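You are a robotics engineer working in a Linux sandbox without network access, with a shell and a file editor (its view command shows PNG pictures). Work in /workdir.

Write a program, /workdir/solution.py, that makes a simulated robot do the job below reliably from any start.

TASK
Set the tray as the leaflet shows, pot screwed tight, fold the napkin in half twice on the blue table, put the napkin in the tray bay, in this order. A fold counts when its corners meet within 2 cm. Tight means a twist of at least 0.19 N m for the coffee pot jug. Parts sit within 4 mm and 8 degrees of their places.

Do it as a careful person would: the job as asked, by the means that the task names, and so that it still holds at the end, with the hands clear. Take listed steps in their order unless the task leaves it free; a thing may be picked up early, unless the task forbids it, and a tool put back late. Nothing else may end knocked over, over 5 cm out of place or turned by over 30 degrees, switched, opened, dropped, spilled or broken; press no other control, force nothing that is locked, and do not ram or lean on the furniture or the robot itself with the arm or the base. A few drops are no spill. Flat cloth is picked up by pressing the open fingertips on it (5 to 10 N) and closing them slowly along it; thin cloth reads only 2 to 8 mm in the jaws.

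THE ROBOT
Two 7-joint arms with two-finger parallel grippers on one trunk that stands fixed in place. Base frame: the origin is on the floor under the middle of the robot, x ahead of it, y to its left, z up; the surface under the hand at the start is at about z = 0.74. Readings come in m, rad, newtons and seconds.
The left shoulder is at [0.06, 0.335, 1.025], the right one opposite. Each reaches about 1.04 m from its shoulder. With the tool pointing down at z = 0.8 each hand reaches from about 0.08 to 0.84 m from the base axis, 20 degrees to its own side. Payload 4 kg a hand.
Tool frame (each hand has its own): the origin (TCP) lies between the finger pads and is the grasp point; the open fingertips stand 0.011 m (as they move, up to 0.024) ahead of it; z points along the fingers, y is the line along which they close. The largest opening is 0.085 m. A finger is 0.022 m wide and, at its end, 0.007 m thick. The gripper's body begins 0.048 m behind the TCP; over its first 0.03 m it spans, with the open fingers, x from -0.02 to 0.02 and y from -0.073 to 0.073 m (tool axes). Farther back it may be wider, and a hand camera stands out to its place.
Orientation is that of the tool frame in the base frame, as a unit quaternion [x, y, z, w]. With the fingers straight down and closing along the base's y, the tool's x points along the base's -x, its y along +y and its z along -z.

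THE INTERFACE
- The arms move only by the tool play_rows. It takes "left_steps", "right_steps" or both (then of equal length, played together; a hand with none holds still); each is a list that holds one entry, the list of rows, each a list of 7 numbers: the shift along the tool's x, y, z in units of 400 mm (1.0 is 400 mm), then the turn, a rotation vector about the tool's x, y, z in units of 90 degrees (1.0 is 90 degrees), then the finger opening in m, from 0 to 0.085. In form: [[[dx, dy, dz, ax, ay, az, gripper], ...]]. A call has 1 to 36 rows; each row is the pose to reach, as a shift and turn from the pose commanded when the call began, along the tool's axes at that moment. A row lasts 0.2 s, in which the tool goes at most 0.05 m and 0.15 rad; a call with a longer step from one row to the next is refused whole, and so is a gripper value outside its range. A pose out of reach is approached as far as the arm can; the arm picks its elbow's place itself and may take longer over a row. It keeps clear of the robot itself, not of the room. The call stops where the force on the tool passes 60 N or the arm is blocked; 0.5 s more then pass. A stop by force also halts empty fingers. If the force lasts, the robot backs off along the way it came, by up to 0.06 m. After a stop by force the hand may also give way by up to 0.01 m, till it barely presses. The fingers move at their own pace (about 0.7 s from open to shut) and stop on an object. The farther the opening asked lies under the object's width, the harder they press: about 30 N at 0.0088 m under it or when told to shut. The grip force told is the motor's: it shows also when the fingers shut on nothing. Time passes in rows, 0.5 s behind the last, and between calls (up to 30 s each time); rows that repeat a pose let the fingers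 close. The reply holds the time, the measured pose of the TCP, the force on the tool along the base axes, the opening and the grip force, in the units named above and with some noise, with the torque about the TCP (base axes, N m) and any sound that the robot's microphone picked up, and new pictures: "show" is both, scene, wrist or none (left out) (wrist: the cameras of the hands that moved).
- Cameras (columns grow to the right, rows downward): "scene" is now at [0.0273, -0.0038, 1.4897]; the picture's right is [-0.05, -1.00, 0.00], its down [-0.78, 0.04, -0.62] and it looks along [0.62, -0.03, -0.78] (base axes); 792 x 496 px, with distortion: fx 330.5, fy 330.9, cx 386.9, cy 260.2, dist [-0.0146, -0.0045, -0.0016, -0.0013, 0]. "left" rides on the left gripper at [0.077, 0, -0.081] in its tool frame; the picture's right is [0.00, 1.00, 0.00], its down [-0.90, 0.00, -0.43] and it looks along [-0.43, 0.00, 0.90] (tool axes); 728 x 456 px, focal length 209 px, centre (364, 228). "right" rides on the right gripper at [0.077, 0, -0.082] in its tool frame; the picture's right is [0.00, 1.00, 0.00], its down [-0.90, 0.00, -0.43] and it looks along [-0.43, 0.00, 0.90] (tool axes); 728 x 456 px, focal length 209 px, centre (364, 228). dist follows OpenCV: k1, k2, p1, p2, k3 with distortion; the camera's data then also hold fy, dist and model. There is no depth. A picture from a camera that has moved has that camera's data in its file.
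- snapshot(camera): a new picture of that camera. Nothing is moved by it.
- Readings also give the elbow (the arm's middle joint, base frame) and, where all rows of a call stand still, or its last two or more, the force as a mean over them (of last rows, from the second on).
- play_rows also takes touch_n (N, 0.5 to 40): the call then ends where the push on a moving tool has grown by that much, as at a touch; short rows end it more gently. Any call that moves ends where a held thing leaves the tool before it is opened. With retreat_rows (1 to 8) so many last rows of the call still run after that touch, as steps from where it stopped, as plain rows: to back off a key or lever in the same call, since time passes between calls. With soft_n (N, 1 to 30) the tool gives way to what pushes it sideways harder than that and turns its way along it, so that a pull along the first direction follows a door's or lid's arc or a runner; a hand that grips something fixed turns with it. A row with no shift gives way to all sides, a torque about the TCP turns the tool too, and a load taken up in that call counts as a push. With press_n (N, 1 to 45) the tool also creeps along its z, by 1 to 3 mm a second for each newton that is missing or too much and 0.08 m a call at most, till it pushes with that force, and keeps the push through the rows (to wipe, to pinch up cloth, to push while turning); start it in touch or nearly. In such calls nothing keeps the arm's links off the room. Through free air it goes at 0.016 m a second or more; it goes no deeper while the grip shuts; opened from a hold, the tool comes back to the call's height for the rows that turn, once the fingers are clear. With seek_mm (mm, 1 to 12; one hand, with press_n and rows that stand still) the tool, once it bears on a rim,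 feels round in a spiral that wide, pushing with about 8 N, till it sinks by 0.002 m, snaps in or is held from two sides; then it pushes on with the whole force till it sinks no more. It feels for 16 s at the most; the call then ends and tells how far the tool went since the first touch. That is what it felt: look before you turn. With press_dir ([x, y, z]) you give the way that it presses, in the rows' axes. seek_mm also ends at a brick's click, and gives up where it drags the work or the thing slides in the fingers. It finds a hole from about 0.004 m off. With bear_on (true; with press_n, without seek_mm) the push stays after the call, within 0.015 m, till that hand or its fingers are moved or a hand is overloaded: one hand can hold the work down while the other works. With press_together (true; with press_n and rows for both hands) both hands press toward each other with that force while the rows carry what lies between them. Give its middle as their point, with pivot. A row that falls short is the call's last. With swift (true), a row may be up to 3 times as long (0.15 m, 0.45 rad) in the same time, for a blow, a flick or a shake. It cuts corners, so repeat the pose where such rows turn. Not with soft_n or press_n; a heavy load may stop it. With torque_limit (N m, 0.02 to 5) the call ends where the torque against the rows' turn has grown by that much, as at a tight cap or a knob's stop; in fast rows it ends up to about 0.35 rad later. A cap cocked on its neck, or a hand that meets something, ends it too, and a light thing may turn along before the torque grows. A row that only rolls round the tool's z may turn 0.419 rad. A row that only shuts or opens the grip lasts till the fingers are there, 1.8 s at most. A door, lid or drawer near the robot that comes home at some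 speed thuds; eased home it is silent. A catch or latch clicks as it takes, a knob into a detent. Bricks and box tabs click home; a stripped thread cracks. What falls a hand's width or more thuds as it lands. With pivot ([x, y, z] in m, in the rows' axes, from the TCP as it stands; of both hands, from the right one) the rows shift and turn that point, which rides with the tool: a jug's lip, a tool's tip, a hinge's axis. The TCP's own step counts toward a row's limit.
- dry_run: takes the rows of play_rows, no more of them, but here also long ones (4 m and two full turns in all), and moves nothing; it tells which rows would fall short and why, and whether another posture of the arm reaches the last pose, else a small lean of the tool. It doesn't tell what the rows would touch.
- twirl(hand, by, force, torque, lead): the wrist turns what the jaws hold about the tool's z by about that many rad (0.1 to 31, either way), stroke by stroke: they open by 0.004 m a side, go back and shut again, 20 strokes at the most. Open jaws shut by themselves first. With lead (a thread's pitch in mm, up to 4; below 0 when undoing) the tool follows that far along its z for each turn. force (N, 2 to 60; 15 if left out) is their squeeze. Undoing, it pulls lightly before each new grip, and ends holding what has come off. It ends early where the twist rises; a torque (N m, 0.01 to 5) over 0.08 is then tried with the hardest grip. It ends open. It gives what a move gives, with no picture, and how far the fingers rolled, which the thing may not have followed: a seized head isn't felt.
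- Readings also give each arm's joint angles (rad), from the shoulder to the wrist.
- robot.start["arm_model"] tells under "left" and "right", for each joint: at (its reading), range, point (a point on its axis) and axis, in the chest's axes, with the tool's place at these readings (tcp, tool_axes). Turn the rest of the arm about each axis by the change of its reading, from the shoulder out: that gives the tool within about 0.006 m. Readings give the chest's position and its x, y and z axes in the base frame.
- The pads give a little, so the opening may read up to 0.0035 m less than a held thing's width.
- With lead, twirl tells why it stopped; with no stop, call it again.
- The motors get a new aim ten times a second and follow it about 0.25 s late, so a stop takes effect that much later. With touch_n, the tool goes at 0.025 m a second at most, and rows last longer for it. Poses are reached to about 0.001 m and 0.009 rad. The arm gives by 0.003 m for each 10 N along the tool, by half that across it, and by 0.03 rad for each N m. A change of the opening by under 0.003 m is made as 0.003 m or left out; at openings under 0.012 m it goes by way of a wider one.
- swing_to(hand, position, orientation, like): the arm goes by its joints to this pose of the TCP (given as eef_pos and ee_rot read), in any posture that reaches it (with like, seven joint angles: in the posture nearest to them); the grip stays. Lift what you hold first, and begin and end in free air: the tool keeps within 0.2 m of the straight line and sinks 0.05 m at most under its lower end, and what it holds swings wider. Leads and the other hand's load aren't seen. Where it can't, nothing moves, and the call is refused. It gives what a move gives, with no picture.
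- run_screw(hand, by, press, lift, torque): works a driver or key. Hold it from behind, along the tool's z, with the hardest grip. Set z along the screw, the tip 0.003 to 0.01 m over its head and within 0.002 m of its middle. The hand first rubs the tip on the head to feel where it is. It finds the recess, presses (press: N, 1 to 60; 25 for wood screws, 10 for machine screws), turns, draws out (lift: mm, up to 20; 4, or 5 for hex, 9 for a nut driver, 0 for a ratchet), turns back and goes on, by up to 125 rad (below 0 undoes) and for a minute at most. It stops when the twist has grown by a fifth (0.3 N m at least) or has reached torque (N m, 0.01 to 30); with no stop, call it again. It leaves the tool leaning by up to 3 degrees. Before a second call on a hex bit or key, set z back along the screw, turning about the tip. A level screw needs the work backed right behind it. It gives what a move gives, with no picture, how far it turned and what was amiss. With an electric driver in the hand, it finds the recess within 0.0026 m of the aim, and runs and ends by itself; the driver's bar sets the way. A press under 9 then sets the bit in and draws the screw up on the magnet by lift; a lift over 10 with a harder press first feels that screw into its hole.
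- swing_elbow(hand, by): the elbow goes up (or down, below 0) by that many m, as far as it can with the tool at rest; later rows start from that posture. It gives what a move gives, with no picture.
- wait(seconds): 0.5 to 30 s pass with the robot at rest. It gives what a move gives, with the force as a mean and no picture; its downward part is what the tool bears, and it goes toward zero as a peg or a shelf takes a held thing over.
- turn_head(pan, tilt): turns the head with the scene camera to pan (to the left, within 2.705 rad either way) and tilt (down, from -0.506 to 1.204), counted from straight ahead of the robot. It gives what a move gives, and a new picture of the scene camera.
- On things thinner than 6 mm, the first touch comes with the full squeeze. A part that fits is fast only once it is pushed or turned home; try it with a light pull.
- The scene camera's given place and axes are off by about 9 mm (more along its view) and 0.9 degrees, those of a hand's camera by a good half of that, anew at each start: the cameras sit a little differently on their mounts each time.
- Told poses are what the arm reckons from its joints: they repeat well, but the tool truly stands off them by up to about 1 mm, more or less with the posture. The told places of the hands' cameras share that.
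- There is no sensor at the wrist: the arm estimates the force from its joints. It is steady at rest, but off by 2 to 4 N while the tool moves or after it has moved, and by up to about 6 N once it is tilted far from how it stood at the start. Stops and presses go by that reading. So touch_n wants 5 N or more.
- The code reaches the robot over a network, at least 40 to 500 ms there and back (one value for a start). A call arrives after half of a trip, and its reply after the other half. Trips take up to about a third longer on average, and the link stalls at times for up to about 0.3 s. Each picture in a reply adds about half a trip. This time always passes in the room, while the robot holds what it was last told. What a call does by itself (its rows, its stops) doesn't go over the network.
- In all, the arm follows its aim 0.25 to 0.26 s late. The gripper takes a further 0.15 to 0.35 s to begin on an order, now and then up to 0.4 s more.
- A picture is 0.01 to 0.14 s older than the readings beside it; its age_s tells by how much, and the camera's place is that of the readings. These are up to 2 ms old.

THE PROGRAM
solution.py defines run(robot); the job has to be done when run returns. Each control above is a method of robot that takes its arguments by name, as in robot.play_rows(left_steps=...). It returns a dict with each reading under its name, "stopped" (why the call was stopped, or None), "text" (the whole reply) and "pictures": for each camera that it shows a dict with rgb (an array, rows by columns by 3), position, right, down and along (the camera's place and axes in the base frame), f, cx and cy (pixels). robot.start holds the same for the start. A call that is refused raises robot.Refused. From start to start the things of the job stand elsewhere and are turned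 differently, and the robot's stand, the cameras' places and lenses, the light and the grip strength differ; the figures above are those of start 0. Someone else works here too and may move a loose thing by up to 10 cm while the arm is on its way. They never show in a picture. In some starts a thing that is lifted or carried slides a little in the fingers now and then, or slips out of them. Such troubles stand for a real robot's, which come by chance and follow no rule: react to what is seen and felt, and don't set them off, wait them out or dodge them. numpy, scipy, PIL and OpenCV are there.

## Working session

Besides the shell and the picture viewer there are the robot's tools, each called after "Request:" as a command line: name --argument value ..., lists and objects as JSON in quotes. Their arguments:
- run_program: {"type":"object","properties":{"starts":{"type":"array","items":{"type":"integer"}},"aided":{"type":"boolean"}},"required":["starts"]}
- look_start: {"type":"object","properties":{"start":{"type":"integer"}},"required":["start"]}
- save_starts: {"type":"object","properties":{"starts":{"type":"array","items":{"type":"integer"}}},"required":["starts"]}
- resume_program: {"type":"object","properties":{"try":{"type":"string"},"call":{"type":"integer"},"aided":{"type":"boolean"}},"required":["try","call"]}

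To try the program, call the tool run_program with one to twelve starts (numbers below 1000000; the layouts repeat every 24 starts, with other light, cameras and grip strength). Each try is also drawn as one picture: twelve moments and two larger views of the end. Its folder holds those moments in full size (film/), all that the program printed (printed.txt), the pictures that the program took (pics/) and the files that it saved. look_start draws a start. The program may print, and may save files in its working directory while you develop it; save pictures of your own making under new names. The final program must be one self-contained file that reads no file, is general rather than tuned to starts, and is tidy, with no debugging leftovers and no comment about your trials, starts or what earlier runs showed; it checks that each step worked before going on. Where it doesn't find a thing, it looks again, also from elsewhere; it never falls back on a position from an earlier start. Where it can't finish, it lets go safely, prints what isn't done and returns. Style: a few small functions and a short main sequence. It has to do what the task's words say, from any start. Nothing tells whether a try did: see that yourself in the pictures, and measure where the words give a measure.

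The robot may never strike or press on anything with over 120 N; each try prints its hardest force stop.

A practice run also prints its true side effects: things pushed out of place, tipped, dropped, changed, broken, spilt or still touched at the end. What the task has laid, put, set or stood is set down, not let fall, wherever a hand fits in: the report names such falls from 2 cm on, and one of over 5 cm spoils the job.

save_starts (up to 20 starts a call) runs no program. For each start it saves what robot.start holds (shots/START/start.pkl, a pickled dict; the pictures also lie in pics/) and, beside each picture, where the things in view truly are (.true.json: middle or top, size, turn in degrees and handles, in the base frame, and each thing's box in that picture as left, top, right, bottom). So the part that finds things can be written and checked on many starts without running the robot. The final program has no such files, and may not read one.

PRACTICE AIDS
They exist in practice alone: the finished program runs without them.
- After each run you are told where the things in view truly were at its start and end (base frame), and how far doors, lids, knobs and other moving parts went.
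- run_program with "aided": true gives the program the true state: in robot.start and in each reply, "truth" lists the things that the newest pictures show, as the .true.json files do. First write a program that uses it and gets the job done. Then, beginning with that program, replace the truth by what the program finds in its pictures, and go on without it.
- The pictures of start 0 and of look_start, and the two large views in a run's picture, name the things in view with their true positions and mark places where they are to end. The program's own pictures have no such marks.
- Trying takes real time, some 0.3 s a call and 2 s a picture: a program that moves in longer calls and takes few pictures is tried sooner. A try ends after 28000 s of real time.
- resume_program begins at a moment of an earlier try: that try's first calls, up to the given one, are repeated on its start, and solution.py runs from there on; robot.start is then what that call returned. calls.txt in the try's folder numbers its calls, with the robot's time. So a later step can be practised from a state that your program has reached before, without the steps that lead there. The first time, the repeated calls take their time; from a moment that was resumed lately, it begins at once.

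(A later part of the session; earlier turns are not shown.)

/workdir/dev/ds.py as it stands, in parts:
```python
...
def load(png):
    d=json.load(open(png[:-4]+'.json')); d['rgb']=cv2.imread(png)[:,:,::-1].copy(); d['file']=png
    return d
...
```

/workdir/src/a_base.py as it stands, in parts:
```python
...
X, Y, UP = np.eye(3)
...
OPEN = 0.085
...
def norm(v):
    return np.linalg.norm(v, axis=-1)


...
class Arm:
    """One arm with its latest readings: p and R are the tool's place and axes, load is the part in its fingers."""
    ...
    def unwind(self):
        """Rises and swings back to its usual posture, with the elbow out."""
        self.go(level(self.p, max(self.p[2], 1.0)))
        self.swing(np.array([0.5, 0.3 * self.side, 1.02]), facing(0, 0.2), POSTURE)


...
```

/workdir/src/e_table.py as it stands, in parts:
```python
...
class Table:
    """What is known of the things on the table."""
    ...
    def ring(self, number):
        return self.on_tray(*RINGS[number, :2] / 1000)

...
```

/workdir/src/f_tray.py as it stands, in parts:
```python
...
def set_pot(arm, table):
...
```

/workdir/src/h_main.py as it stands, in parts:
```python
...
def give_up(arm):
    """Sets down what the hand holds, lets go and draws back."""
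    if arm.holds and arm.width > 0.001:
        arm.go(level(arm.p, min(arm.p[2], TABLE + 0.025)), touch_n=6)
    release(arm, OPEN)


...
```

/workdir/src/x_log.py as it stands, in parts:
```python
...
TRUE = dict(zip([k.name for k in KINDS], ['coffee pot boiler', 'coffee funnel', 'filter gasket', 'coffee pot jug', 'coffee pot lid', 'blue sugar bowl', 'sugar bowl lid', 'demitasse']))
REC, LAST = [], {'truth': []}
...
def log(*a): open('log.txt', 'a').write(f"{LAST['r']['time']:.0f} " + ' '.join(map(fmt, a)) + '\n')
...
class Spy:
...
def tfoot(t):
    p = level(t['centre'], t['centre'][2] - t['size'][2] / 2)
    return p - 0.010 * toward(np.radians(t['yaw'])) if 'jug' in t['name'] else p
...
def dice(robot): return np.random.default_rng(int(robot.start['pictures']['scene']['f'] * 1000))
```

Request:
run_program --starts '[1010,1011,1012,1017,1024,1026,1029,1030]' --aided true

```text
start 1010: the program ran to its end; ended at 511 s after 232 calls; force stops 0; side effects: none; picture: runs/049_start1010/film.png
truly, at the start (base frame, m): coffee pot boiler middle [0.703, 0.123, 0.772], turned -106.0 degrees; coffee funnel middle [0.445, -0.117, 0.765], turned -4.0 degrees; filter gasket middle [0.41, -0.194, 0.762], turned -89.0 degrees; coffee pot lid middle [0.6, 0.07, 0.757], turned -90.0 degrees; demitasse middle [0.424, -0.275, 0.762], turned -94.0 degrees; demitasse middle [0.419, -0.346, 0.762], turned -2.0 degrees; blue sugar bowl middle [0.447, 0.119, 0.758], turned -54.0 degrees; sugar bowl lid middle [0.522, 0.14, 0.755], turned -95.0 degrees; coffee pot jug middle [0.422, 0.011, 0.775], turned -155.0 degrees; napkin middle [0.539, 0.376, 0.74], its own corners [[0.402, 0.551, 0.741], [0.366, 0.251, 0.741], [0.667, 0.208, 0.741], [0.703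, 0.508, 0.742]], 100% lying open; blue table top [0.715, 0.05, 0.74], turned -90.0 degrees; tray bay top [0.62, -0.282, 0.745], turned -90.0 degrees; funnel rest middle [0.41, -0.159, 0.759], turned -89.0 degrees; coffee tray middle [0.62, -0.2, 0.75], turned -90.0 degrees; coffee tray leaflet middle [0.889, -0.183, 0.873], turned -89.0 degrees
truly, at the end (base frame, m): coffee pot boiler middle [0.673, -0.061, 0.778], turned -40.0 degrees; coffee pot lid middle [0.673, -0.062, 0.884], turned 149.0 degrees; demitasse middle [0.56, -0.051, 0.768], turned -114.0 degrees; demitasse middle [0.559, -0.131, 0.768], turned 67.0 degrees; blue sugar bowl middle [0.686, -0.136, 0.764], turned -64.0 degrees; sugar bowl lid middle [0.687, -0.136, 0.79], turned -86.0 degrees; coffee pot jug middle [0.673, -0.072, 0.838], turned -90.0 degrees; napkin middle [0.613, -0.293, 0.755], its own corners [[0.545, -0.371, 0.747], [0.543, -0.365, 0.748], [0.55, -0.361, 0.747], [0.552, -0.362, 0.75]], 24% lying open; blue table top [0.715, 0.05, 0.74], turned -90.0 degrees; tray bay top [0.62, -0.282, 0.745], turned -90.0 degrees; coffee tray middle [0.62, -0.2, 0.75], turned -90.0 degrees; funnel rest middle [0.41, -0.159, 0.759], turned -89.0 degrees; coffee tray leaflet middle [0.889, -0.183, 0.873], turned -89.0 degrees
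square 16 g[-2 5 5][-6 5 1] | bay 11  |

start 1011: the program ran to its end; ended at 607 s after 254 calls; force stops 0; side effects: none; picture: runs/049_start1011/film.png
truly, at the start (base frame, m): coffee pot boiler middle [0.829, -0.126, 0.772], turned -115.0 degrees; coffee funnel middle [0.52, -0.388, 0.779], turned -96.0 degrees; filter gasket middle [0.512, -0.458, 0.762], turned -96.0 degrees; coffee pot lid middle [0.722, -0.093, 0.757], turned -93.0 degrees; demitasse middle [0.642, -0.683, 0.762], turned 11.0 degrees; demitasse middle [0.537, -0.553, 0.762], turned 161.0 degrees; blue sugar bowl middle [0.548, -0.074, 0.758], turned -85.0 degrees; sugar bowl lid middle [0.624, -0.128, 0.755], turned -107.0 degrees; coffee pot jug middle [0.529, -0.2, 0.775], turned 96.0 degrees; napkin middle [0.678, 0.186, 0.74], its own corners [[0.57, 0.38, 0.741], [0.487, 0.089, 0.741], [0.778, 0.0, 0.741], [0.86, 0.291, 0.742]], 100% lying open; blue table top [0.815, -0.15, 0.74], turned -90.0 degrees; tray bay top [0.72, -0.482, 0.745], turned -90.0 degrees; funnel rest middle [0.516, -0.423, 0.759], turned -96.0 degrees; coffee tray middle [0.72, -0.4, 0.75], turned -90.0 degrees
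truly, at the end (base frame, m): coffee pot boiler middle [0.772, -0.261, 0.778], turned 87.0 degrees; coffee pot lid middle [0.773, -0.261, 0.884], turned 162.0 degrees; demitasse middle [0.659, -0.331, 0.768], turned 40.0 degrees; demitasse middle [0.659, -0.251, 0.768], turned -170.0 degrees; blue sugar bowl middle [0.786, -0.337, 0.764], turned -45.0 degrees; sugar bowl lid middle [0.786, -0.337, 0.79], turned -66.0 degrees; coffee pot jug middle [0.772, -0.272, 0.838], turned -92.0 degrees; napkin middle [0.71, -0.493, 0.754], its own corners [[0.644, -0.567, 0.752], [0.643, -0.56, 0.749], [0.649, -0.558, 0.747], [0.654, -0.563, 0.757]], 22% lying open; blue table top [0.815, -0.15, 0.74], turned -90.0 degrees; tray bay top [0.72, -0.482, 0.745], turned -90.0 degrees; coffee tray middle [0.72, -0.4, 0.75], turned -90.0 degrees; funnel rest middle [0.516, -0.423, 0.759], turned -96.0 degrees; coffee tray leaflet middle [0.999, -0.43, 0.873], turned -102.0 degrees
square 15 g[-3 5 5][-8 5 2] | bay 13  |

start 1012: the program ran to its end; ended at 607 s after 240 calls; force stops 0; side effects: none; picture: runs/049_start1012/film.png
truly, at the start (base frame, m): coffee pot boiler middle [0.702, -0.025, 0.772], turned -80.0 degrees; coffee funnel middle [0.523, -0.033, 0.765], turned 0.0 degrees; filter gasket middle [0.457, -0.351, 0.762], turned -83.0 degrees; coffee pot lid middle [0.605, -0.033, 0.757], turned -92.0 degrees; demitasse middle [0.429, -0.601, 0.762], turned 44.0 degrees; demitasse middle [0.407, -0.434, 0.762], turned -42.0 degrees; blue sugar bowl middle [0.402, 0.029, 0.758], turned -92.0 degrees; sugar bowl lid middle [0.604, 0.043, 0.755], turned 86.0 degrees; coffee pot jug middle [0.413, -0.094, 0.775], turned -115.0 degrees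; napkin middle [0.547, 0.244, 0.74], its own corners [[0.394, 0.404, 0.741], [0.387, 0.102, 0.741], [0.691, 0.09, 0.741], [0.697, 0.392, 0.742]], 100% lying open; blue table top [0.715, -0.05, 0.74], turned -90.0 degrees; tray bay top [0.62, -0.382, 0.745], turned -90.0 degrees; funnel rest middle [0.452, -0.316, 0.759], turned -83.0 degrees; coffee tray middle [0.62, -0.3, 0.75], turned -90.0 degrees
truly, at the end (base frame, m): coffee pot boiler middle [0.673, -0.161, 0.778], turned -58.0 degrees; coffee pot lid middle [0.673, -0.161, 0.884], turned 166.0 degrees; demitasse middle [0.558, -0.23, 0.768], turned 113.0 degrees; demitasse middle [0.56, -0.151, 0.768], turned 27.0 degrees; blue sugar bowl middle [0.687, -0.236, 0.764], turned -71.0 degrees; sugar bowl lid middle [0.688, -0.236, 0.79], turned 115.0 degrees; coffee pot jug middle [0.673, -0.171, 0.838], turned -92.0 degrees; napkin middle [0.611, -0.398, 0.752], its own corners [[0.544, -0.475, 0.747], [0.544, -0.47, 0.747], [0.549, -0.469, 0.747], [0.548, -0.468, 0.754]], 25% lying open; blue table top [0.715, -0.05, 0.74], turned -90.0 degrees; tray bay top [0.62, -0.382, 0.745], turned -90.0 degrees; coffee tray middle [0.621, -0.3, 0.75], turned -90.0 degrees; funnel rest middle [0.452, -0.316, 0.759], turned -83.0 degrees; coffee tray leaflet middle [0.91, -0.174, 0.873], turned -85.0 degrees
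square 13 g[-2 5 5][-6 5 3] | bay 10  |

start 1017: the program ran to its end; ended at 568 s after 258 calls; force stops 0; side effects: none; picture: runs/049_start1017/film.png
truly, at the start (base frame, m): coffee pot boiler middle [0.831, 0.083, 0.772], turned 160.0 degrees; coffee funnel middle [0.455, -0.442, 0.765], turned -136.0 degrees; filter gasket middle [0.478, -0.179, 0.762], turned -86.0 degrees; coffee pot lid middle [0.708, 0.08, 0.757], turned -99.0 degrees; demitasse middle [0.455, -0.279, 0.762], turned -72.0 degrees; demitasse middle [0.503, -0.361, 0.762], turned -79.0 degrees; blue sugar bowl middle [0.556, 0.132, 0.758], turned -89.0 degrees; sugar bowl lid middle [0.607, 0.037, 0.755], turned 84.0 degrees; coffee pot jug middle [0.479, 0.002, 0.775], turned 90.0 degrees; napkin middle [0.669, 0.37, 0.74], its own corners [[0.477, 0.481, 0.741], [0.556, 0.189, 0.741], [0.85, 0.263, 0.741], [0.772, 0.554, 0.742]], 100% lying open; blue table top [0.765, 0.05, 0.74], turned -90.0 degrees; tray bay top [0.67, -0.282, 0.745], turned -90.0 degrees; funnel rest middle [0.476, -0.144, 0.759], turned -86.0 degrees; coffee tray middle [0.67, -0.2, 0.75], turned -90.0 degrees
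truly, at the end (base frame, m): coffee pot boiler middle [0.722, -0.061, 0.778], turned -7.0 degrees; coffee pot lid middle [0.723, -0.061, 0.884], turned 148.0 degrees; demitasse middle [0.609, -0.051, 0.768], turned -51.0 degrees; demitasse middle [0.609, -0.132, 0.768], turned -48.0 degrees; blue sugar bowl middle [0.737, -0.137, 0.764], turned -59.0 degrees; sugar bowl lid middle [0.737, -0.136, 0.79], turned 74.0 degrees; coffee pot jug middle [0.722, -0.072, 0.838], turned -91.0 degrees; napkin middle [0.663, -0.297, 0.75], its own corners [[0.589, -0.356, 0.748], [0.597, -0.367, 0.747], [0.602, -0.361, 0.747], [0.595, -0.365, 0.75]], 25% lying open; blue table top [0.765, 0.05, 0.74], turned -90.0 degrees; tray bay top [0.67, -0.282, 0.745], turned -90.0 degrees; coffee tray middle [0.671, -0.2, 0.75], turned -90.0 degrees; funnel rest middle [0.476, -0.144, 0.759], turned -86.0 degrees; coffee tray leaflet middle [0.954, -0.218, 0.873], turned -97.0 degrees
square 15 g[-4 7 3][-4 7 2] | bay 13  |

start 1024: the program ran to its end; ended at 596 s after 224 calls; force stops 0; side effects: none; picture: runs/049_start1024/film.png
truly, at the start (base frame, m): coffee pot boiler middle [0.838, 0.112, 0.772], turned 174.0 degrees; coffee funnel middle [0.46, -0.275, 0.765], turned -165.0 degrees; filter gasket middle [0.452, -0.166, 0.762], turned -95.0 degrees; coffee pot lid middle [0.724, 0.104, 0.757], turned -95.0 degrees; demitasse middle [0.402, -0.344, 0.762], turned 92.0 degrees; demitasse middle [0.496, -0.484, 0.762], turned -60.0 degrees; blue sugar bowl middle [0.517, 0.04, 0.758], turned -97.0 degrees; sugar bowl lid middle [0.51, 0.132, 0.755], turned -77.0 degrees; coffee pot jug middle [0.425, 0.013, 0.775], turned 97.0 degrees; napkin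 middle [0.556, 0.343, 0.74], its own corners [[0.402, 0.503, 0.741], [0.397, 0.2, 0.741], [0.701, 0.19, 0.741], [0.705, 0.492, 0.742]], 100% lying open; blue table top [0.715, 0.05, 0.74], turned -90.0 degrees; tray bay top [0.62, -0.282, 0.745], turned -90.0 degrees; funnel rest middle [0.455, -0.132, 0.759], turned -95.0 degrees; coffee tray middle [0.62, -0.2, 0.75], turned -90.0 degrees
truly, at the end (base frame, m): coffee pot boiler middle [0.672, -0.062, 0.778], turned 8.0 degrees; coffee pot lid middle [0.671, -0.062, 0.884], turned 164.0 degrees; demitasse middle [0.56, -0.051, 0.768], turned 173.0 degrees; demitasse middle [0.559, -0.131, 0.768], turned -9.0 degrees; blue sugar bowl middle [0.686, -0.137, 0.764], turned -107.0 degrees; sugar bowl lid middle [0.686, -0.137, 0.79], turned -67.0 degrees; coffee pot jug middle [0.672, -0.072, 0.838], turned -90.0 degrees; napkin middle [0.619, -0.298, 0.751], its own corners [[0.547, -0.363, 0.748], [0.545, -0.362, 0.747], [0.554, -0.363, 0.747], [0.554, -0.364, 0.752]], 25% lying open; blue table top [0.715, 0.05, 0.74], turned -90.0 degrees; tray bay top [0.62, -0.282, 0.745], turned -90.0 degrees; coffee tray middle [0.62, -0.2, 0.75], turned -90.0 degrees; funnel rest middle [0.455, -0.132, 0.759], turned -95.0 degrees; coffee tray leaflet middle [0.902, -0.235, 0.873], turned -93.0 degrees
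square 15 g[-3 5 3][-8 6 0] | bay 10  |

start 1026: the program ran to its end; ended at 659 s after 258 calls; force stops 0; side effects: none; picture: runs/049_start1026/film.png
truly, at the start (base frame, m): coffee pot boiler middle [0.805, -0.078, 0.772], turned -114.0 degrees; coffee funnel middle [0.531, -0.25, 0.779], turned -102.0 degrees; filter gasket middle [0.517, -0.319, 0.762], turned -102.0 degrees; coffee pot lid middle [0.7, -0.08, 0.757], turned -90.0 degrees; demitasse middle [0.554, -0.439, 0.762], turned 45.0 degrees; demitasse middle [0.651, -0.593, 0.762], turned 28.0 degrees; blue sugar bowl middle [0.525, -0.021, 0.758], turned -159.0 degrees; sugar bowl lid middle [0.624, -0.097, 0.755], turned -89.0 degrees; coffee pot jug middle [0.518, -0.13, 0.775], turned -11.0 degrees; napkin middle [0.686, 0.198, 0.74], its own corners [[0.523, 0.349, 0.741], [0.535, 0.047, 0.741], [0.839, 0.053, 0.741], [0.827, 0.355, 0.742]], 100% lying open; blue table top [0.815, -0.1, 0.74], turned -90.0 degrees; tray bay top [0.72, -0.432, 0.745], turned -90.0 degrees; funnel rest middle [0.524, -0.284, 0.759], turned -102.0 degrees; coffee tray middle [0.72, -0.35, 0.75], turned -90.0 degrees
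truly, at the end (base frame, m): coffee pot boiler middle [0.773, -0.211, 0.778], turned 164.0 degrees; coffee pot lid middle [0.773, -0.211, 0.884], turned 169.0 degrees; demitasse middle [0.659, -0.2, 0.768], turned 69.0 degrees; demitasse middle [0.658, -0.282, 0.768], turned 45.0 degrees; blue sugar bowl middle [0.787, -0.286, 0.764], turned -120.0 degrees; sugar bowl lid middle [0.787, -0.286, 0.79], turned -48.0 degrees; coffee pot jug middle [0.772, -0.222, 0.838], turned -92.0 degrees; napkin middle [0.711, -0.45, 0.755], its own corners [[0.642, -0.521, 0.758], [0.642, -0.513, 0.755], [0.648, -0.512, 0.747], [0.651, -0.512, 0.763]], 22% lying open; blue table top [0.815, -0.1, 0.74], turned -90.0 degrees; tray bay top [0.72, -0.432, 0.745], turned -90.0 degrees; coffee tray middle [0.72, -0.35, 0.75], turned -90.0 degrees; funnel rest middle [0.524, -0.284, 0.759], turned -102.0 degrees; coffee tray leaflet middle [1.01, -0.255, 0.873], turned -89.0 degrees
square 19 g[-2 5 4][-6 6 3] | bay 16  |

start 1029: the program ran to its end; ended at 520 s after 227 calls; force stops 0; side effects: none; picture: runs/049_start1029/film.png
truly, at the start (base frame, m): coffee pot boiler middle [0.763, 0.022, 0.772], turned -16.0 degrees; coffee funnel middle [0.44, -0.161, 0.765], turned 176.0 degrees; filter gasket middle [0.491, -0.247, 0.762], turned -90.0 degrees; coffee pot lid middle [0.661, 0.025, 0.757], turned -81.0 degrees; demitasse middle [0.48, -0.35, 0.762], turned -104.0 degrees; demitasse middle [0.55, -0.528, 0.762], turned 82.0 degrees; blue sugar bowl middle [0.486, 0.067, 0.758], turned 132.0 degrees; sugar bowl lid middle [0.563, 0.07, 0.755], turned -86.0 degrees; coffee pot jug middle [0.486, -0.042, 0.775], turned 93.0 degrees; napkin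 middle [0.604, 0.334, 0.74], its own corners [[0.49, 0.524, 0.741], [0.417, 0.231, 0.741], [0.71, 0.152, 0.741], [0.783, 0.445, 0.742]], 100% lying open; blue table top [0.765, 0.0, 0.74], turned -90.0 degrees; tray bay top [0.67, -0.332, 0.745], turned -90.0 degrees; funnel rest middle [0.491, -0.212, 0.759], turned -90.0 degrees; coffee tray middle [0.67, -0.25, 0.75], turned -90.0 degrees
truly, at the end (base frame, m): coffee pot boiler middle [0.724, -0.111, 0.778], turned -175.0 degrees; coffee pot lid middle [0.724, -0.111, 0.884], turned 175.0 degrees; demitasse middle [0.609, -0.102, 0.768], turned -86.0 degrees; demitasse middle [0.61, -0.181, 0.768], turned 134.0 degrees; blue sugar bowl middle [0.738, -0.188, 0.764], turned 162.0 degrees; sugar bowl lid middle [0.738, -0.187, 0.79], turned -65.0 degrees; coffee pot jug middle [0.724, -0.122, 0.838], turned -88.0 degrees; napkin middle [0.668, -0.348, 0.752], its own corners [[0.587, -0.398, 0.748], [0.591, -0.41, 0.747], [0.597, -0.406, 0.747], [0.599, -0.409, 0.75]], 25% lying open; blue table top [0.765, 0.0, 0.74], turned -90.0 degrees; tray bay top [0.67, -0.332, 0.745], turned -90.0 degrees; coffee tray middle [0.671, -0.25, 0.75], turned -90.0 degrees; funnel rest middle [0.491, -0.212, 0.759], turned -90.0 degrees; coffee tray leaflet middle [0.959, -0.319, 0.873], turned -97.0 degrees
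square 19 g[-3 5 4][-8 6 1] | bay 16  |

start 1030: the program ran to its end; ended at 587 s after 269 calls; force stops 0; side effects: none; picture: runs/049_start1030/film.png
truly, at the start (base frame, m): coffee pot boiler middle [0.847, 0.101, 0.772], turned -21.0 degrees; coffee funnel middle [0.511, -0.285, 0.765], turned 179.0 degrees; filter gasket middle [0.487, -0.187, 0.762], turned -85.0 degrees; coffee pot lid middle [0.672, 0.078, 0.757], turned -112.0 degrees; demitasse middle [0.58, -0.457, 0.762], turned -18.0 degrees; demitasse middle [0.489, -0.391, 0.762], turned 68.0 degrees; blue sugar bowl middle [0.48, 0.116, 0.758], turned 168.0 degrees; sugar bowl lid middle [0.586, 0.079, 0.755], turned -87.0 degrees; coffee pot jug middle [0.454, -0.005, 0.775], turned -1.0 degrees; napkin middle [0.609, 0.391, 0.74], its own corners [[0.509, 0.589, 0.741], [0.416, 0.301, 0.741], [0.703, 0.202, 0.741], [0.796, 0.489, 0.742]], 100% lying open; blue table top [0.765, 0.05, 0.74], turned -90.0 degrees; tray bay top [0.67, -0.282, 0.745], turned -90.0 degrees; funnel rest middle [0.483, -0.153, 0.759], turned -85.0 degrees; coffee tray middle [0.67, -0.2, 0.75], turned -90.0 degrees
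truly, at the end (base frame, m): coffee pot boiler middle [0.723, -0.063, 0.778], turned -93.0 degrees; coffee pot lid middle [0.723, -0.062, 0.884], turned 157.0 degrees; demitasse middle [0.61, -0.133, 0.768], turned 22.0 degrees; demitasse middle [0.609, -0.051, 0.768], turned 107.0 degrees; blue sugar bowl middle [0.737, -0.137, 0.764], turned -173.0 degrees; sugar bowl lid middle [0.737, -0.137, 0.79], turned -64.0 degrees; coffee pot jug middle [0.724, -0.073, 0.838], turned -84.0 degrees; napkin middle [0.658, -0.3, 0.752], its own corners [[0.583, -0.367, 0.748], [0.589, -0.365, 0.747], [0.599, -0.366, 0.747], [0.595, -0.368, 0.753]], 24% lying open; blue table top [0.765, 0.05, 0.74], turned -90.0 degrees; tray bay top [0.67, -0.282, 0.745], turned -90.0 degrees; coffee tray middle [0.67, -0.2, 0.75], turned -90.0 degrees; funnel rest middle [0.483, -0.153, 0.759], turned -85.0 degrees; coffee tray leaflet middle [1.001, -0.225, 0.873], turned -87.0 degrees
square 15 g[-7 7 3][-5 9 1] | bay 16  |
```

```bash
cd /workdir; grep -h -i "NOT OK\|search\|Stopped" runs/049_*/log.txt | head -40; for d in runs/049_*; do echo $d; grep -h "square\|bay S\|strip top\|scooped\|pinch" $d/log.txt; done
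```

```text
218 NOT OK right [-0.9 -1.4 -15.6] [0.31 1.06 -0.35 0.69 0.31 1.44 -0] None
231 NOT OK right [-3.7 1.6 -18.3] [0.35 1.04 -0.2 0.7 0.16 1.42 -0.64] None
260 NOT OK right [-1 -0.4 -17.1] [0.03 1.11 -0.25 0.55 0.22 1.4 0.04] None
275 NOT OK right [-1.3 -0.5 -17.4] [0.04 1.11 -0.19 0.54 0.17 1.41 0.06] None
288 NOT OK right [-3.2 1 -19.2] [0.08 1.1 -0.09 0.56 0.1 1.4 -0.22] None
523 NOT OK right [-1.7 -9.9 5.8] [0.96 1.24 -0.81 1 1.46 1.3 2.86] None
248 NOT OK right [-1.4 -0.7 -13.1] [0.06 0.98 -0.54 0.92 0.46 1.35 0.18] None
262 NOT OK right [-0.1 -1 -14.6] [0.08 0.98 -0.51 0.9 0.42 1.35 0.16] None
254 NOT OK right [-0 -1.7 -14.4] [0.31 1.11 -0.27 0.54 0.24 1.42 0.04] None
268 NOT OK right [-0.3 -1.6 -17.3] [0.32 1.12 -0.22 0.53 0.18 1.42 0.06] None
540 NOT OK right [1.2 2.6 -7.6] [0.14 0.88 -1.49 1.4 1.16 1.29 0.86] None
266 NOT OK right [-0.1 -0.8 -16.8] [0.22 1.12 -0.73 0.69 0.64 1.5 0.16] None
282 NOT OK right [-0.7 -0.2 -16.2] [0.23 1.11 -0.67 0.67 0.59 1.49 0.14] None
265 NOT OK right [-1.9 0.1 -19] [0.12 1.07 -0.19 0.64 0.18 1.31 -0.19] None
281 NOT OK right [-2.5 0.2 -18.7] [0.22 1.12 0.01 0.52 0.1 1.42 -0.87] None
299 NOT OK right [-2 -1.4 -18.8] [0.09 1.06 -0.17 0.66 0.11 1.29 0.18] None
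573 NOT OK right [-1.8 -11 5.1] [0.96 1.24 -0.82 0.99 1.46 1.31 2.87] None
224 NOT OK right [-1.2 -1.9 -16.1] [0.24 1.11 -0.29 0.56 0.24 1.46 0.33] None
237 NOT OK right [-0 -1 -17.8] [0.25 1.11 -0.24 0.55 0.2 1.46 0.35] None
231 NOT OK right [0.1 -1.4 -15.3] [0.27 1.14 -0.56 0.55 0.55 1.45 -0.44] None
244 NOT OK right [-1.6 -2.4 -19.4] [0.34 1.18 -0.38 0.43 0.43 1.53 -1.04] None
258 NOT OK right [-0.1 -1.4 -15.5] [0.26 1.13 -0.5 0.55 0.46 1.44 -0.03] None
289   search pot lid 0.7777 [0.739 0.083 0.746 -0.007 0 0]
289     ERR search pot lid [0.2 -0.6 0.9] tilt 0 0 true-tray [69 284 -5.5] tray [-0.3 -1.2 0]
runs/049_start1010
412 pinch [3.9 2.5]
429 strip top-low R[-2 5 5] L[-6 5 1] over[19 21 12 18] z[-9 -4 -1 0] seen-mean R[2 0] L[-2 3] sides[147 306 150 300]
445 scooped [2]
470 square S=16 x[-2 -3 -2 6] y[-3 2 -2 2] z[-8 -3 -3 5] over[20] seen-mean[0 0] sides[144 149 147 156] top 0.775 
481 scooped [3.6]
510 bay S=11 x[3 -4 -2 5] y[4 0 -6 3] z[7 8 7 10] over[-193] seen-mean[0 -3] sides[129 133 137 147] top 0.778 [49 64 -79 46 -72 -87 65 -83]
runs/049_start1011
491 pinch [3.9 2]
512 strip top-low R[-3 5 5] L[-8 5 2] over[18 21 12 20] z[-10 -5 -5 -3] seen-mean R[1 0] L[-1 1] sides[146 304 151 301]
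529 scooped [2.5]
560 square S=15 x[1 -1 -5 6] y[-2 3 0 0] z[-8 -4 2 7] over[24] seen-mean[-4 2] sides[149 143 155 144] top 0.764 
573 scooped [3.9]
606 bay S=13 x[2 -4 -3 7] y[4 2 -5 -1] z[7 9 12 17] over[-194] seen-mean[-2 -1] sides[131 133 130 135] top 0.776 [51 65 -79 51 -76 -82 53 -70]
runs/049_start1012
495 pinch [2.3 2.3]
515 strip top-low R[-2 5 5] L[-6 5 3] over[18 20 15 21] z[-9 -4 -6 -3] seen-mean R[0 -1] L[0 1] sides[146 304 151 299]
533 scooped [1.9]
560 square S=13 x[-1 -2 -2 5] y[-1 3 -1 -1] z[-6 -5 -5 6] over[19] seen-mean[0 3] sides[153 145 148 144] top 0.77 
573 scooped [3]
606 bay S=10 x[3 -2 -2 2] y[2 1 -5 2] z[7 7 7 14] over[-191] seen-mean[-1 1] sides[144 147 139 140] top 0.766 [60 57 -84 59 -74 -88 65 -82]
runs/049_start1017
464 pinch [2.3 3.9]
483 strip top-low R[-4 7 3] L[-4 7 2] over[16 20 15 19] z[-9 -6 -7 -5] seen-mean R[1 -4] L[2 0] sides[141 306 151 300]
499 scooped [2.3]
525 square S=15 x[4 0 -6 2] y[-4 -3 8 -3] z[-9 -6 -7 -3] over[21] seen-mean[-1 -3] sides[151 139 153 147] top 0.764 
537 scooped [3.9]
567 bay S=13 x[6 1 -7 -1] y[1 -5 6 -3] z[7 7 8 10] over[-193] seen-mean[-6 -2] sides[143 145 155 146] top 0.767 [61 58 -81 64 -81 -81 74 -87]
runs/049_start1024
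479 pinch [2.4 2.4]
500 strip top-low R[-3 5 3] L[-8 6 0] over[16 19 10 18] z[-10 -7 -3 -3] seen-mean R[0 -2] L[-1 1] sides[134 306 150 300]
518 scooped [2]
547 square S=15 x[-1 -4 -2 6] y[-2 3 1 0] z[-7 -3 0 7] over[19] seen-mean[-1 -2] sides[151 147 148 148] top 0.764 
561 scooped [5.2]
596 bay S=10 x[4 -5 -3 4] y[0 1 0 -1] z[7 7 8 12] over[-198] seen-mean[-3 0] sides[142 144 139 141] top 0.77 [70 54 -72 62 -73 -81 66 -86]
runs/049_start1026
542 pinch [2.8 2]
562 strip top-low R[-2 5 4] L[-6 6 3] over[18 20 13 19] z[-9 -5 -6 -3] seen-mean R[1 -1] L[-1 2] sides[134 305 151 301]
580 scooped [2]
613 square S=19 x[-1 -3 -4 8] y[-2 3 -4 1] z[-7 -2 3 10] over[22] seen-mean[-3 0] sides[154 148 151 143] top 0.772 
626 scooped [3.6]
659 bay S=16 x[2 -4 -4 5] y[2 1 -7 2] z[7 15 18 23] over[-192] seen-mean[-4 -4] sides[148 150 141 126] top 0.787 [68 49 -80 62 -78 -88 62 -77]
runs/049_start1029
416 pinch [2.9 2.4]
435 strip top-low R[-3 5 4] L[-8 6 1] over[19 22 4 12] z[-7 -3 1 2] seen-mean R[2 -2] L[-1 1] sides[143 305 153 299]
452 scooped [1.9]
478 square S=19 x[1 -2 -6 6] y[-7 -4 10 0] z[-8 -4 -3 2] over[21] seen-mean[0 -7] sides[152 146 152 150] top 0.76 
489 scooped [3.2]
520 bay S=16 x[4 -2 -6 6] y[0 -4 8 -3] z[7 7 8 10] over[-187] seen-mean[-3 -3] sides[144 131 152 149] top 0.77 [69 55 -75 54 -81 -77 70 -94]
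runs/049_start1030
489 pinch [3.6 4.3]
507 strip top-low R[-7 7 3] L[-5 9 1] over[16 23 6 11] z[-6 -3 1 2] seen-mean R[-2 -4] L[-1 1] sides[140 308 154 300]
523 scooped [2.4]
546 square S=15 x[3 -4 -6 7] y[-1 5 1 -4] z[-4 -2 5 6] over[23] seen-mean[-5 -2] sides[153 145 154 143] top 0.767 
558 scooped [4.1]
587 bay S=16 x[8 -2 -8 4] y[0 1 -1 -2] z[7 7 8 13] over[-185] seen-mean[-6 0] sides[141 144 132 133] top 0.78 [59 51 -81 59 -83 -84 48 -82]
```

```bash
cd /workdir; cat runs/049_start1030/log.txt | cut -c1-190 | head -120
```

```text
30   fit funnel 0.6576
30   fit cup 0.5217
30   fit cup 0.5299
30   fit gasket 0.4787
30   fit pot lid 0.4812
30   fit bowl lid 0.4798
30   fit sugar bowl 0.4076
30   fit jug 0.3971
30   handle 0.328 0 -0.7565 [-1.0]
30   fit boiler 0.2258
30 stock True 0.0015
53   fit boiler 0.4002
53     ERR find boiler [-0.5 -0.2 0] tilt 0 0 true-tray [177 301 -5.5] tray [-0.5 -1.2 0]
57 grip boiler lean 0.7 h 0.5236 0.3491 w 0.0005 True
60   held boiler 0.4342 [-0.7 1.2 0]
60     ERR find_held boiler [-0.6 -0.4 -0.1] tilt 0 0 true-tray [52 137 26.5] tray [-1 -1.3 0]
65 down boiler high 0.0008 F [1.5 0 -1.2] True
66   fit boiler 0.3977
66     ERR find boiler [-0.4 -0.7 0.1] tilt 0 0 true-tray [52 137 0.5] tray [-1 -1.3 0]
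66 off boiler [-0.4 -0.2 0.6]
76   fit funnel 0.4699
76     ERR find funnel [-0.3 -0.3 -0.5] tilt 0 0 true-tray [-159 -85 -5] tray [-1 -1.3 0]
80 grip funnel lean 0.2 h 0.1745 0.3491 w -0.0009 True
85   held funnel 0.3791 [0 0 0]
85     ERR find_held funnel [-0.2 -0 0.2] tilt 0 0 true-tray [51 136 76] tray [-0.2 0.1 0]
90 down funnel high 0.0079 F [1.4 0.7 0] True
92   fit funnel 0.4111
92     ERR find funnel [1.1 -0.4 2.9] tilt 0 0 true-tray [52 138 17] tray [-0.2 0.1 0]
92 off funnel [1.4 1.2 3.9]
97   fit gasket 0.4298
97     ERR find gasket [-0.7 -1 0] tilt 0 0 true-tray [-183 13 13.5] tray [-0.2 0.1 0]
101 grip gasket lean 0.2 h 0.6981 0.3491 w -0.0023 True
106   held gasket 0.4071 [-0.032 0.006 0]
106     ERR find_held gasket [-0.8 -0.3 -0.1] tilt 0 2 true-tray [53 136 81.5] tray [-0.6 0.3 0]
110 down gasket high 0.0002 F [1.1 0.6 0.9] True
112   fit gasket 0.4159
112     ERR find gasket [-0.5 0 0.5] tilt 0 0 true-tray [53 136 63.5] tray [-0.6 0.3 0]
112 off gasket [0.7 -0.3 0.5]
117   fit jug 0.4224
117   handle 0.5318 -0.7565 -1.031 [-1.0]
117     ERR find jug [-0.3 -0.1 0] tilt 0 0 true-tray [-226 195.2 -5.5] tray [-0.6 0.3 0] handle -1 -1
121 grip jug lean 0.2 h 0.6981 0.3491 w -0.0015 True
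126   held jug 0.3879 [5 4.4 0]
126     ERR find_held jug [-0.2 0.2 -0.3] tilt 0 0 true-tray [52.7 135.6 81.5] tray [-0.3 -1.2 0] handle -21 -21
130 down jug high 0.0001 F [1.9 -0.4 -0.5] True
132   fit jug 0.3855
132   handle 0.4293 -21.09 -21.13 [-21.0]
132     ERR find jug [-1.1 -0.3 -1.2] tilt 0 0 true-tray [52.7 136.6 62.5] tray [-0.3 -1.2 0] handle -21 -21
132 off jug [-0.2 -0 -0.7]
140 stroke 0.1 0.5249 -1.089 w 0.072 F [1.8 3.4 -2] T [0.08 0.22 -0.07] -0.02 rise 0.0002
153 stroke 0.1 1.339 -1.904 w 0.0715 F [3 1.4 -0.6] T [0.16 0.35 0.06] 0.03 rise 0.0001
162 stroke 0.1 0.68 -1.238 w 0.072 F [1.7 1.7 -0.9] T [0.25 0.33 0.11] 0.37 rise 0.0004
174 stroke 0.1 1.339 -1.902 w 0.072 F [1.3 2.9 1.3] T [-0.09 0.07 -0.02] 0.07 rise 0.0012
183 stroke 0.1 0.68 -1.236 w 0.0715 F [4.4 1.6 -0.8] T [0.34 0.01 -0.08] -0.09 rise -0.0007
195 stroke 0.1 1.339 -1.899 w 0.072 F [1.3 0.6 1.9] T [0.23 -0.06 -0.05] 0.15 rise 0.0012
204 stroke 0.1 0.68 -1.244 w 0.0715 F [3.7 1.8 2] T [0.07 0.34 -0.04] 0.07 rise 0.0006
216 stroke 0.1 1.389 -1.691 w 0.0713 F [1.1 2.1 1.2] T [0.04 0.13 -0.14] 0.03 rise 0.0007
218   fit jug 0.3892
218   handle 0.3636 -0.323 0.8898 [1.0]
228 stroke 0.1 0.9131 -0.7832 w 0.0701 F [-3.6 -1.3 19] T [-0.01 0.4 0.34] 0.39 rise -0.0215
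231 NOT OK right [0.1 -1.4 -15.3] [0.27 1.14 -0.56 0.55 0.55 1.45 -0.44] None
231   fit jug 0.3868
231   handle 0.3388 -43.98 -35.99 [-36.0]
242 stroke 0.1 0.2544 -0.7835 w 0.0708 F [-2.6 -1.5 18.1] T [-0.15 0.41 0.27] 0.26 rise -0.0234
244 NOT OK right [-1.6 -2.4 -19.4] [0.34 1.18 -0.38 0.43 0.43 1.53 -1.04] None
244   fit jug 0.3864
244   handle 0.3309 -80.88 -70.21 [-70.0]
256 stroke 0.1 1.29 -0.7813 w 0.0696 F [-4.6 -2.4 17.3] T [0.23 0.08 0.4] 0.48 rise -0.0227
258 NOT OK right [-0.1 -1.4 -15.5] [0.26 1.13 -0.5 0.55 0.46 1.44 -0.03] None
258   handle 0.1829 -115 -105 [-107.0]
265 stroke 0.1 0.4447 0.8361 w 0.0703 F [1.6 2.8 2.3] T [0.19 0.28 -0.28] -0.1 rise 0.0012
275 stroke 0.1 -0.5104 0.9916 w 0.0727 F [0.9 1 -1.4] T [0.38 0.11 -0.04] 0.09 rise 0.0004
277   handle 0.3148 -0.2781 -4.206 [-5.0]
281   fit pot lid 0.0609
289   search pot lid 0.7777 [0.739 0.083 0.746 -0.007 0 0]
289     ERR search pot lid [0.2 -0.6 0.9] tilt 0 0 true-tray [69 284 -5.5] tray [-0.3 -1.2 0]
289     ERR find pot lid [0.2 -0.6 0.9] tilt 0 0 true-tray [69 284 -5.5] tray [-0.3 -1.2 0]
306   fit pot lid 0.4536
306     ERR find pot lid [0.4 -0.3 0.9] tilt 0 0 true-tray [69 284 -5.5] tray [-0.3 -1.2 0]
310 grip pot lid lean 0.3 h 0.5236 0.3491 w 0.002 True
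316   held pot lid 0.3959 [-0.9 -0.6 0]
316     ERR find_held pot lid [-0 -0 0.2] tilt 0 0 true-tray [53 137 138.5] tray [0.4 -1.8 0]
320 down pot lid high 0.0008 F [1.5 -0.4 0.2] True
321   fit pot lid 0.4183
321     ERR find pot lid [-0.8 -0.3 -0.9] tilt 0 0 true-tray [53 138 121.5] tray [0.4 -1.8 0]
321 off pot lid [-0.7 0.5 -0.4]
327   fit sugar bowl 0.5152
327     ERR find sugar bowl [-0.2 -0.4 0] tilt 0 0 true-tray [-190 316 -5.5] tray [0.4 -1.8 0]
331 grip sugar bowl lean 0.6 h 0.8727 1.222 w -0.0003 True
337   held sugar bowl 0.5197 [-19.8 -7.2 0]
337     ERR find_held sugar bowl [-0.2 -1.7 -0] tilt 0 0 true-tray [67 62 27.5] tray [-0.5 -1.7 0]
341 down sugar bowl high 0.0008 F [1 -0.2 -0.9] True
343   fit sugar bowl 0.5897
343     ERR find sugar bowl [-0.5 -0.7 -2.4] tilt 0 0 true-tray [67 62 0.5] tray [-0.5 -1.7 0]
343 off sugar bowl [0.6 0.2 -1.9]
360   fit bowl lid 0.4499
360     ERR find bowl lid [-0.4 -0.5 0] tilt 0 0 true-tray [-84 279 -5.5] tray [-0.5 -1.7 0]
365 grip bowl lid lean 0.3 h 0.6981 1.047 w -0.0004 True
370   held bowl lid 0.3709 [7.9 0.1 0]
370     ERR find_held bowl lid [-0.7 -1.9 -3.2] tilt 0 1 true-tray [66 61 43.5] tray [0.2 -1.2 0]
373 down bowl lid high -0.0023 F [1 -0.3 3.4] True
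376   fit bowl lid 0.4267
376     ERR find bowl lid [-0.2 -0.6 -0.4] tilt 0 0 true-tray [67 63 29.5] tray [0.2 -1.2 0]
376 off bowl lid [0.7 1.3 0.1]
381   fit cup 0.5073
381     ERR find cup [-0.1 -0.5 0] tilt 0 0 true-tray [-181 -191 -5.5] tray [0.2 -1.2 0]
386 grip cup lean 0.3 h -0.1745 0.5236 w -0.0015 True
391   held cup 0.4256 [-5 -4.6 0]
391     ERR find_held cup [-0.6 -0.2 0.4] tilt 0 0 true-tray [-60 146 26.5] tray [-0.2 -0.2 0]
396 down cup high 0.0008 F [1.4 -0.9 0.6] True
398   fit cup 0.5739
398     ERR find cup [-0.5 -1.2 -0.5] tilt 0 0 true-tray [-61 149 0.5] tray [-0.2 -0.2 0]
398 off cup [-0.4 -0.3 -0]
404   fit cup 0.5058
404     ERR find cup [0.6 -0 0] tilt 0 0 true-tray [-90 -257 -5.5] tray [-0.2 -0.2 0]
408 grip cup lean 0.3 h -0.1745 0.5236 w -0.001 True
413   held cup 0.4424 [-7.3 2.6 0]
413     ERR find_held cup [-1 -0.7 0.9] tilt 0 0 true-tray [-61 68 26.5] tray [-0.4 -0.5 0]
417 down cup high 0.0009 F [2 -1.1 0.4] True
419   fit cup 0.5659
```

View /workdir/runs/049_start1026/film.png

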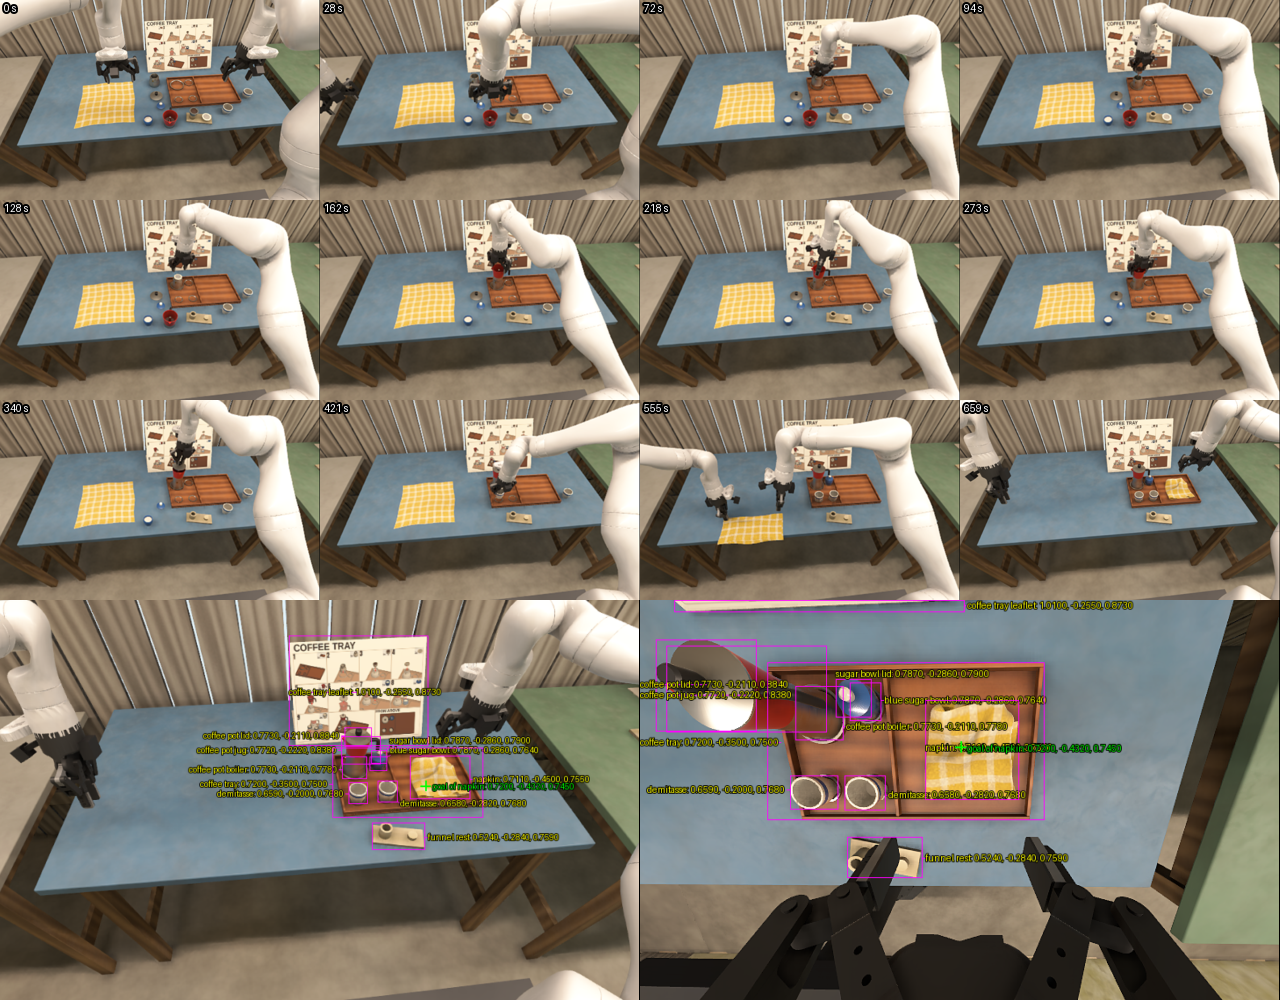

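```bash
cd /workdir; tail -22 runs/049_start1030/log.txt | cut -c1-170 | head -16; python - <<'E'
import pickle
s=pickle.load(open('shots/0/start.pkl','rb'))
for j in s['arm_model']['right']['joints'] if 'joints' in s['arm_model']['right'] else s['arm_model']['right']: print(j)
E
cat > src/y_slip.py <<'E'
_move2, _put = move, put_down
DROP = {}
def move(paths, **kw):
    if 'share' in DROP and len(paths) == 1:
        (arm, poses), = paths.items(); share = DROP.pop('share'); k = max(1, int(share * len(poses)))
        poses = poses[:k] + [(p, R, min(OPEN, g + 0.03)) for p, R, g in (poses[k:] + poses[-1:] * 3)[:3]]
        _move2({arm: poses}, **kw); log('DROPPED'); return False
    return _move2(paths, **kw)
def put_down(arm, table, part, seat, R):
    if id(part) not in DROP and DROP['rng'].random() < ODDS[part.kind.name]: DROP['share'] = DROP['rng'].uniform(0.1, 0.8); print('D', end='')
    DROP[id(part)] = 1
    return _put(arm, table, part, seat, R)
ODDS = {'boiler': 0.6, 'funnel': 0.8, 'gasket': 1, 'jug': 0.8, 'pot lid': 1, 'sugar bowl': 1, 'bowl lid': 1, 'cup': 1}
_search, _set = Table.search, set_part
def search(s, arm, part):
    try: _search(s, arm, part)
    finally:
        c = [t for r in REC[-3:] for t in r['truth'] if t['name'] == TRUE[part.kind.name]]
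        if c: print(f"({round(np.degrees(norm(part.tilt)))}/{min(c, key=lambda t: norm(tfoot(t) - part.foot))['tilt']})", end='')
Table.search = search
def set_part(arm, table, part, seat):
    print(part.kind.name, end=' ')
    try: _set(arm, table, part, seat); print(' ok', end='|')
    except Failed as e:
        print(' FAIL', str(e)[-22:], end='|'); log('FAILED', e); give_up(arm); arm.unwind()
        if part.kind.name in ('boiler', 'jug', 'sugar bowl'): raise
def screw_jug(arm, table, jug, boiler): pass
def run(robot):
    DROP['rng'] = dice(robot); robot = Spy(robot); left, right = Arm(robot, 'left'), Arm(robot, 'right')
    table = Table(left, right)
    try: set_pot(right, table)
    except Failed as e: pass
    _, bowl, lid, cup, other = table.parts[4:]
    try: set_part(right, table, bowl, lambda: table.ring(1)); set_part(right, table, lid, lambda: bowl.foot + 0.029 * UP)
    except Failed as e: pass
    set_part(right, table, cup, lambda: table.ring(2)); set_part(right, table, other, lambda: table.ring(3))
E
cat dev/kin.py | head -60
```

```text
413   held cup 0.4424 [-7.3 2.6 0]
413     ERR find_held cup [-1 -0.7 0.9] tilt 0 0 true-tray [-61 68 26.5] tray [-0.4 -0.5 0]
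417 down cup high 0.0009 F [2 -1.1 0.4] True
419   fit cup 0.5659
419     ERR find cup [-0.7 -0.1 -0.2] tilt 0 0 true-tray [-60 67 0.5] tray [-0.4 -0.5 0]
419 off cup [0.8 -0.9 0.3]
422   handle 0.2718 -4.206 -4.239 [-5.0]
430 stroke 0.1 0.8121 -1.317 w 0.0713 F [1.6 -0.4 1.9] T [0.19 0.34 0.03] 0.01 rise 0.0007
439 stroke 0.1 1.29 -0.1846 w 0.0727 F [2.8 -0.6 0] T [0.15 0.22 -0.02] -0.02 rise -0.0004
441   handle 0.1673 -90.25 -90.64 [-84.0]
453 flat c [607 394] sides [301 298 301 299] err [1 -3 3 -5 3 1 0 1] top 0.742
469 flat c [583 182] sides [300 282 298 279] err [1 -1 4 -2 4 19 -2 23] top 0.742
476 hover c [583 172] sides [298 300 300 301] err [1 -1 5 -2 2 1 -2 1] top 0.742
489 pinch [3.6 4.3]
507 strip top-low R[-7 7 3] L[-5 9 1] over[16 23 6 11] z[-6 -3 1 2] seen-mean R[-2 -4] L[-1 1] sides[140 308 154 300]
523 scooped [2.4]
at
range
point
axis
slides
tcp
tool_axes
import numpy as np, pickle
from scipy.spatial.transform import Rotation as Rot
class Kin:
    def __init__(s, start, name):
        m = start['arm_model'][name]; s.m = {k: np.array(v) for k, v in m.items()}; s.o = np.array(start['chest position']); s.A = np.array(start['chest axes']).T
        s.lo, s.hi = s.m['range'].T
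    def fk(s, q):
        R, t = s.A.copy(), s.o.copy(); ax, pt = [], []
        Rs = Rot.from_rotvec(s.m['axis'] * (q - s.m['at'])[:, None]).as_matrix()
        for a, p, Q in zip(s.m['axis'], s.m['point'], Rs):
            ax.append(R @ a); pt.append(R @ p + t); t = t + R @ (p - Q @ p); R = R @ Q
        p = R @ s.m['tcp'] + t; ax, pt = np.array(ax), np.array(pt)
        return p, R @ s.m['tool_axes'].T, np.vstack([np.cross(ax, p - pt).T, 0.3 * ax.T]), pt
    def ik(s, p, R, q, n=40, pull=None, k=0.0):
        q = np.array(q, float)
        for i in range(n):
            p0, R0, J, _ = s.fk(q); e = np.r_[p - p0, 0.3 * Rot.from_matrix(R @ R0.T).as_rotvec()]
            Ji = J.T @ np.linalg.inv(J @ J.T + 1e-4 * np.eye(6)); dq = Ji @ e
            if pull is not None and i < n - 8: dq += k * (np.eye(7) - Ji @ J) @ (pull - q)
            q += dq / max(1, abs(dq).max() / 0.4)
            if pull is None and np.linalg.norm(e) < 1e-4: break
        return q, np.linalg.norm(e)
    def family(s, p, R, q):
        q, e = s.ik(p, R, q); out = [q]
        for sg in (1, -1):
            x = q.copy(); v0 = None
            for i in range(14):
                v = np.linalg.svd(s.fk(x)[2])[2][-1]; v *= np.sign(v @ v0) if v0 is not None else sg * np.sign(v[2]); v0 = v
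                x, _ = s.ik(p, R, x + 0.35 * v); out = out + [x] if sg > 0 else [x] + out
        return out
```

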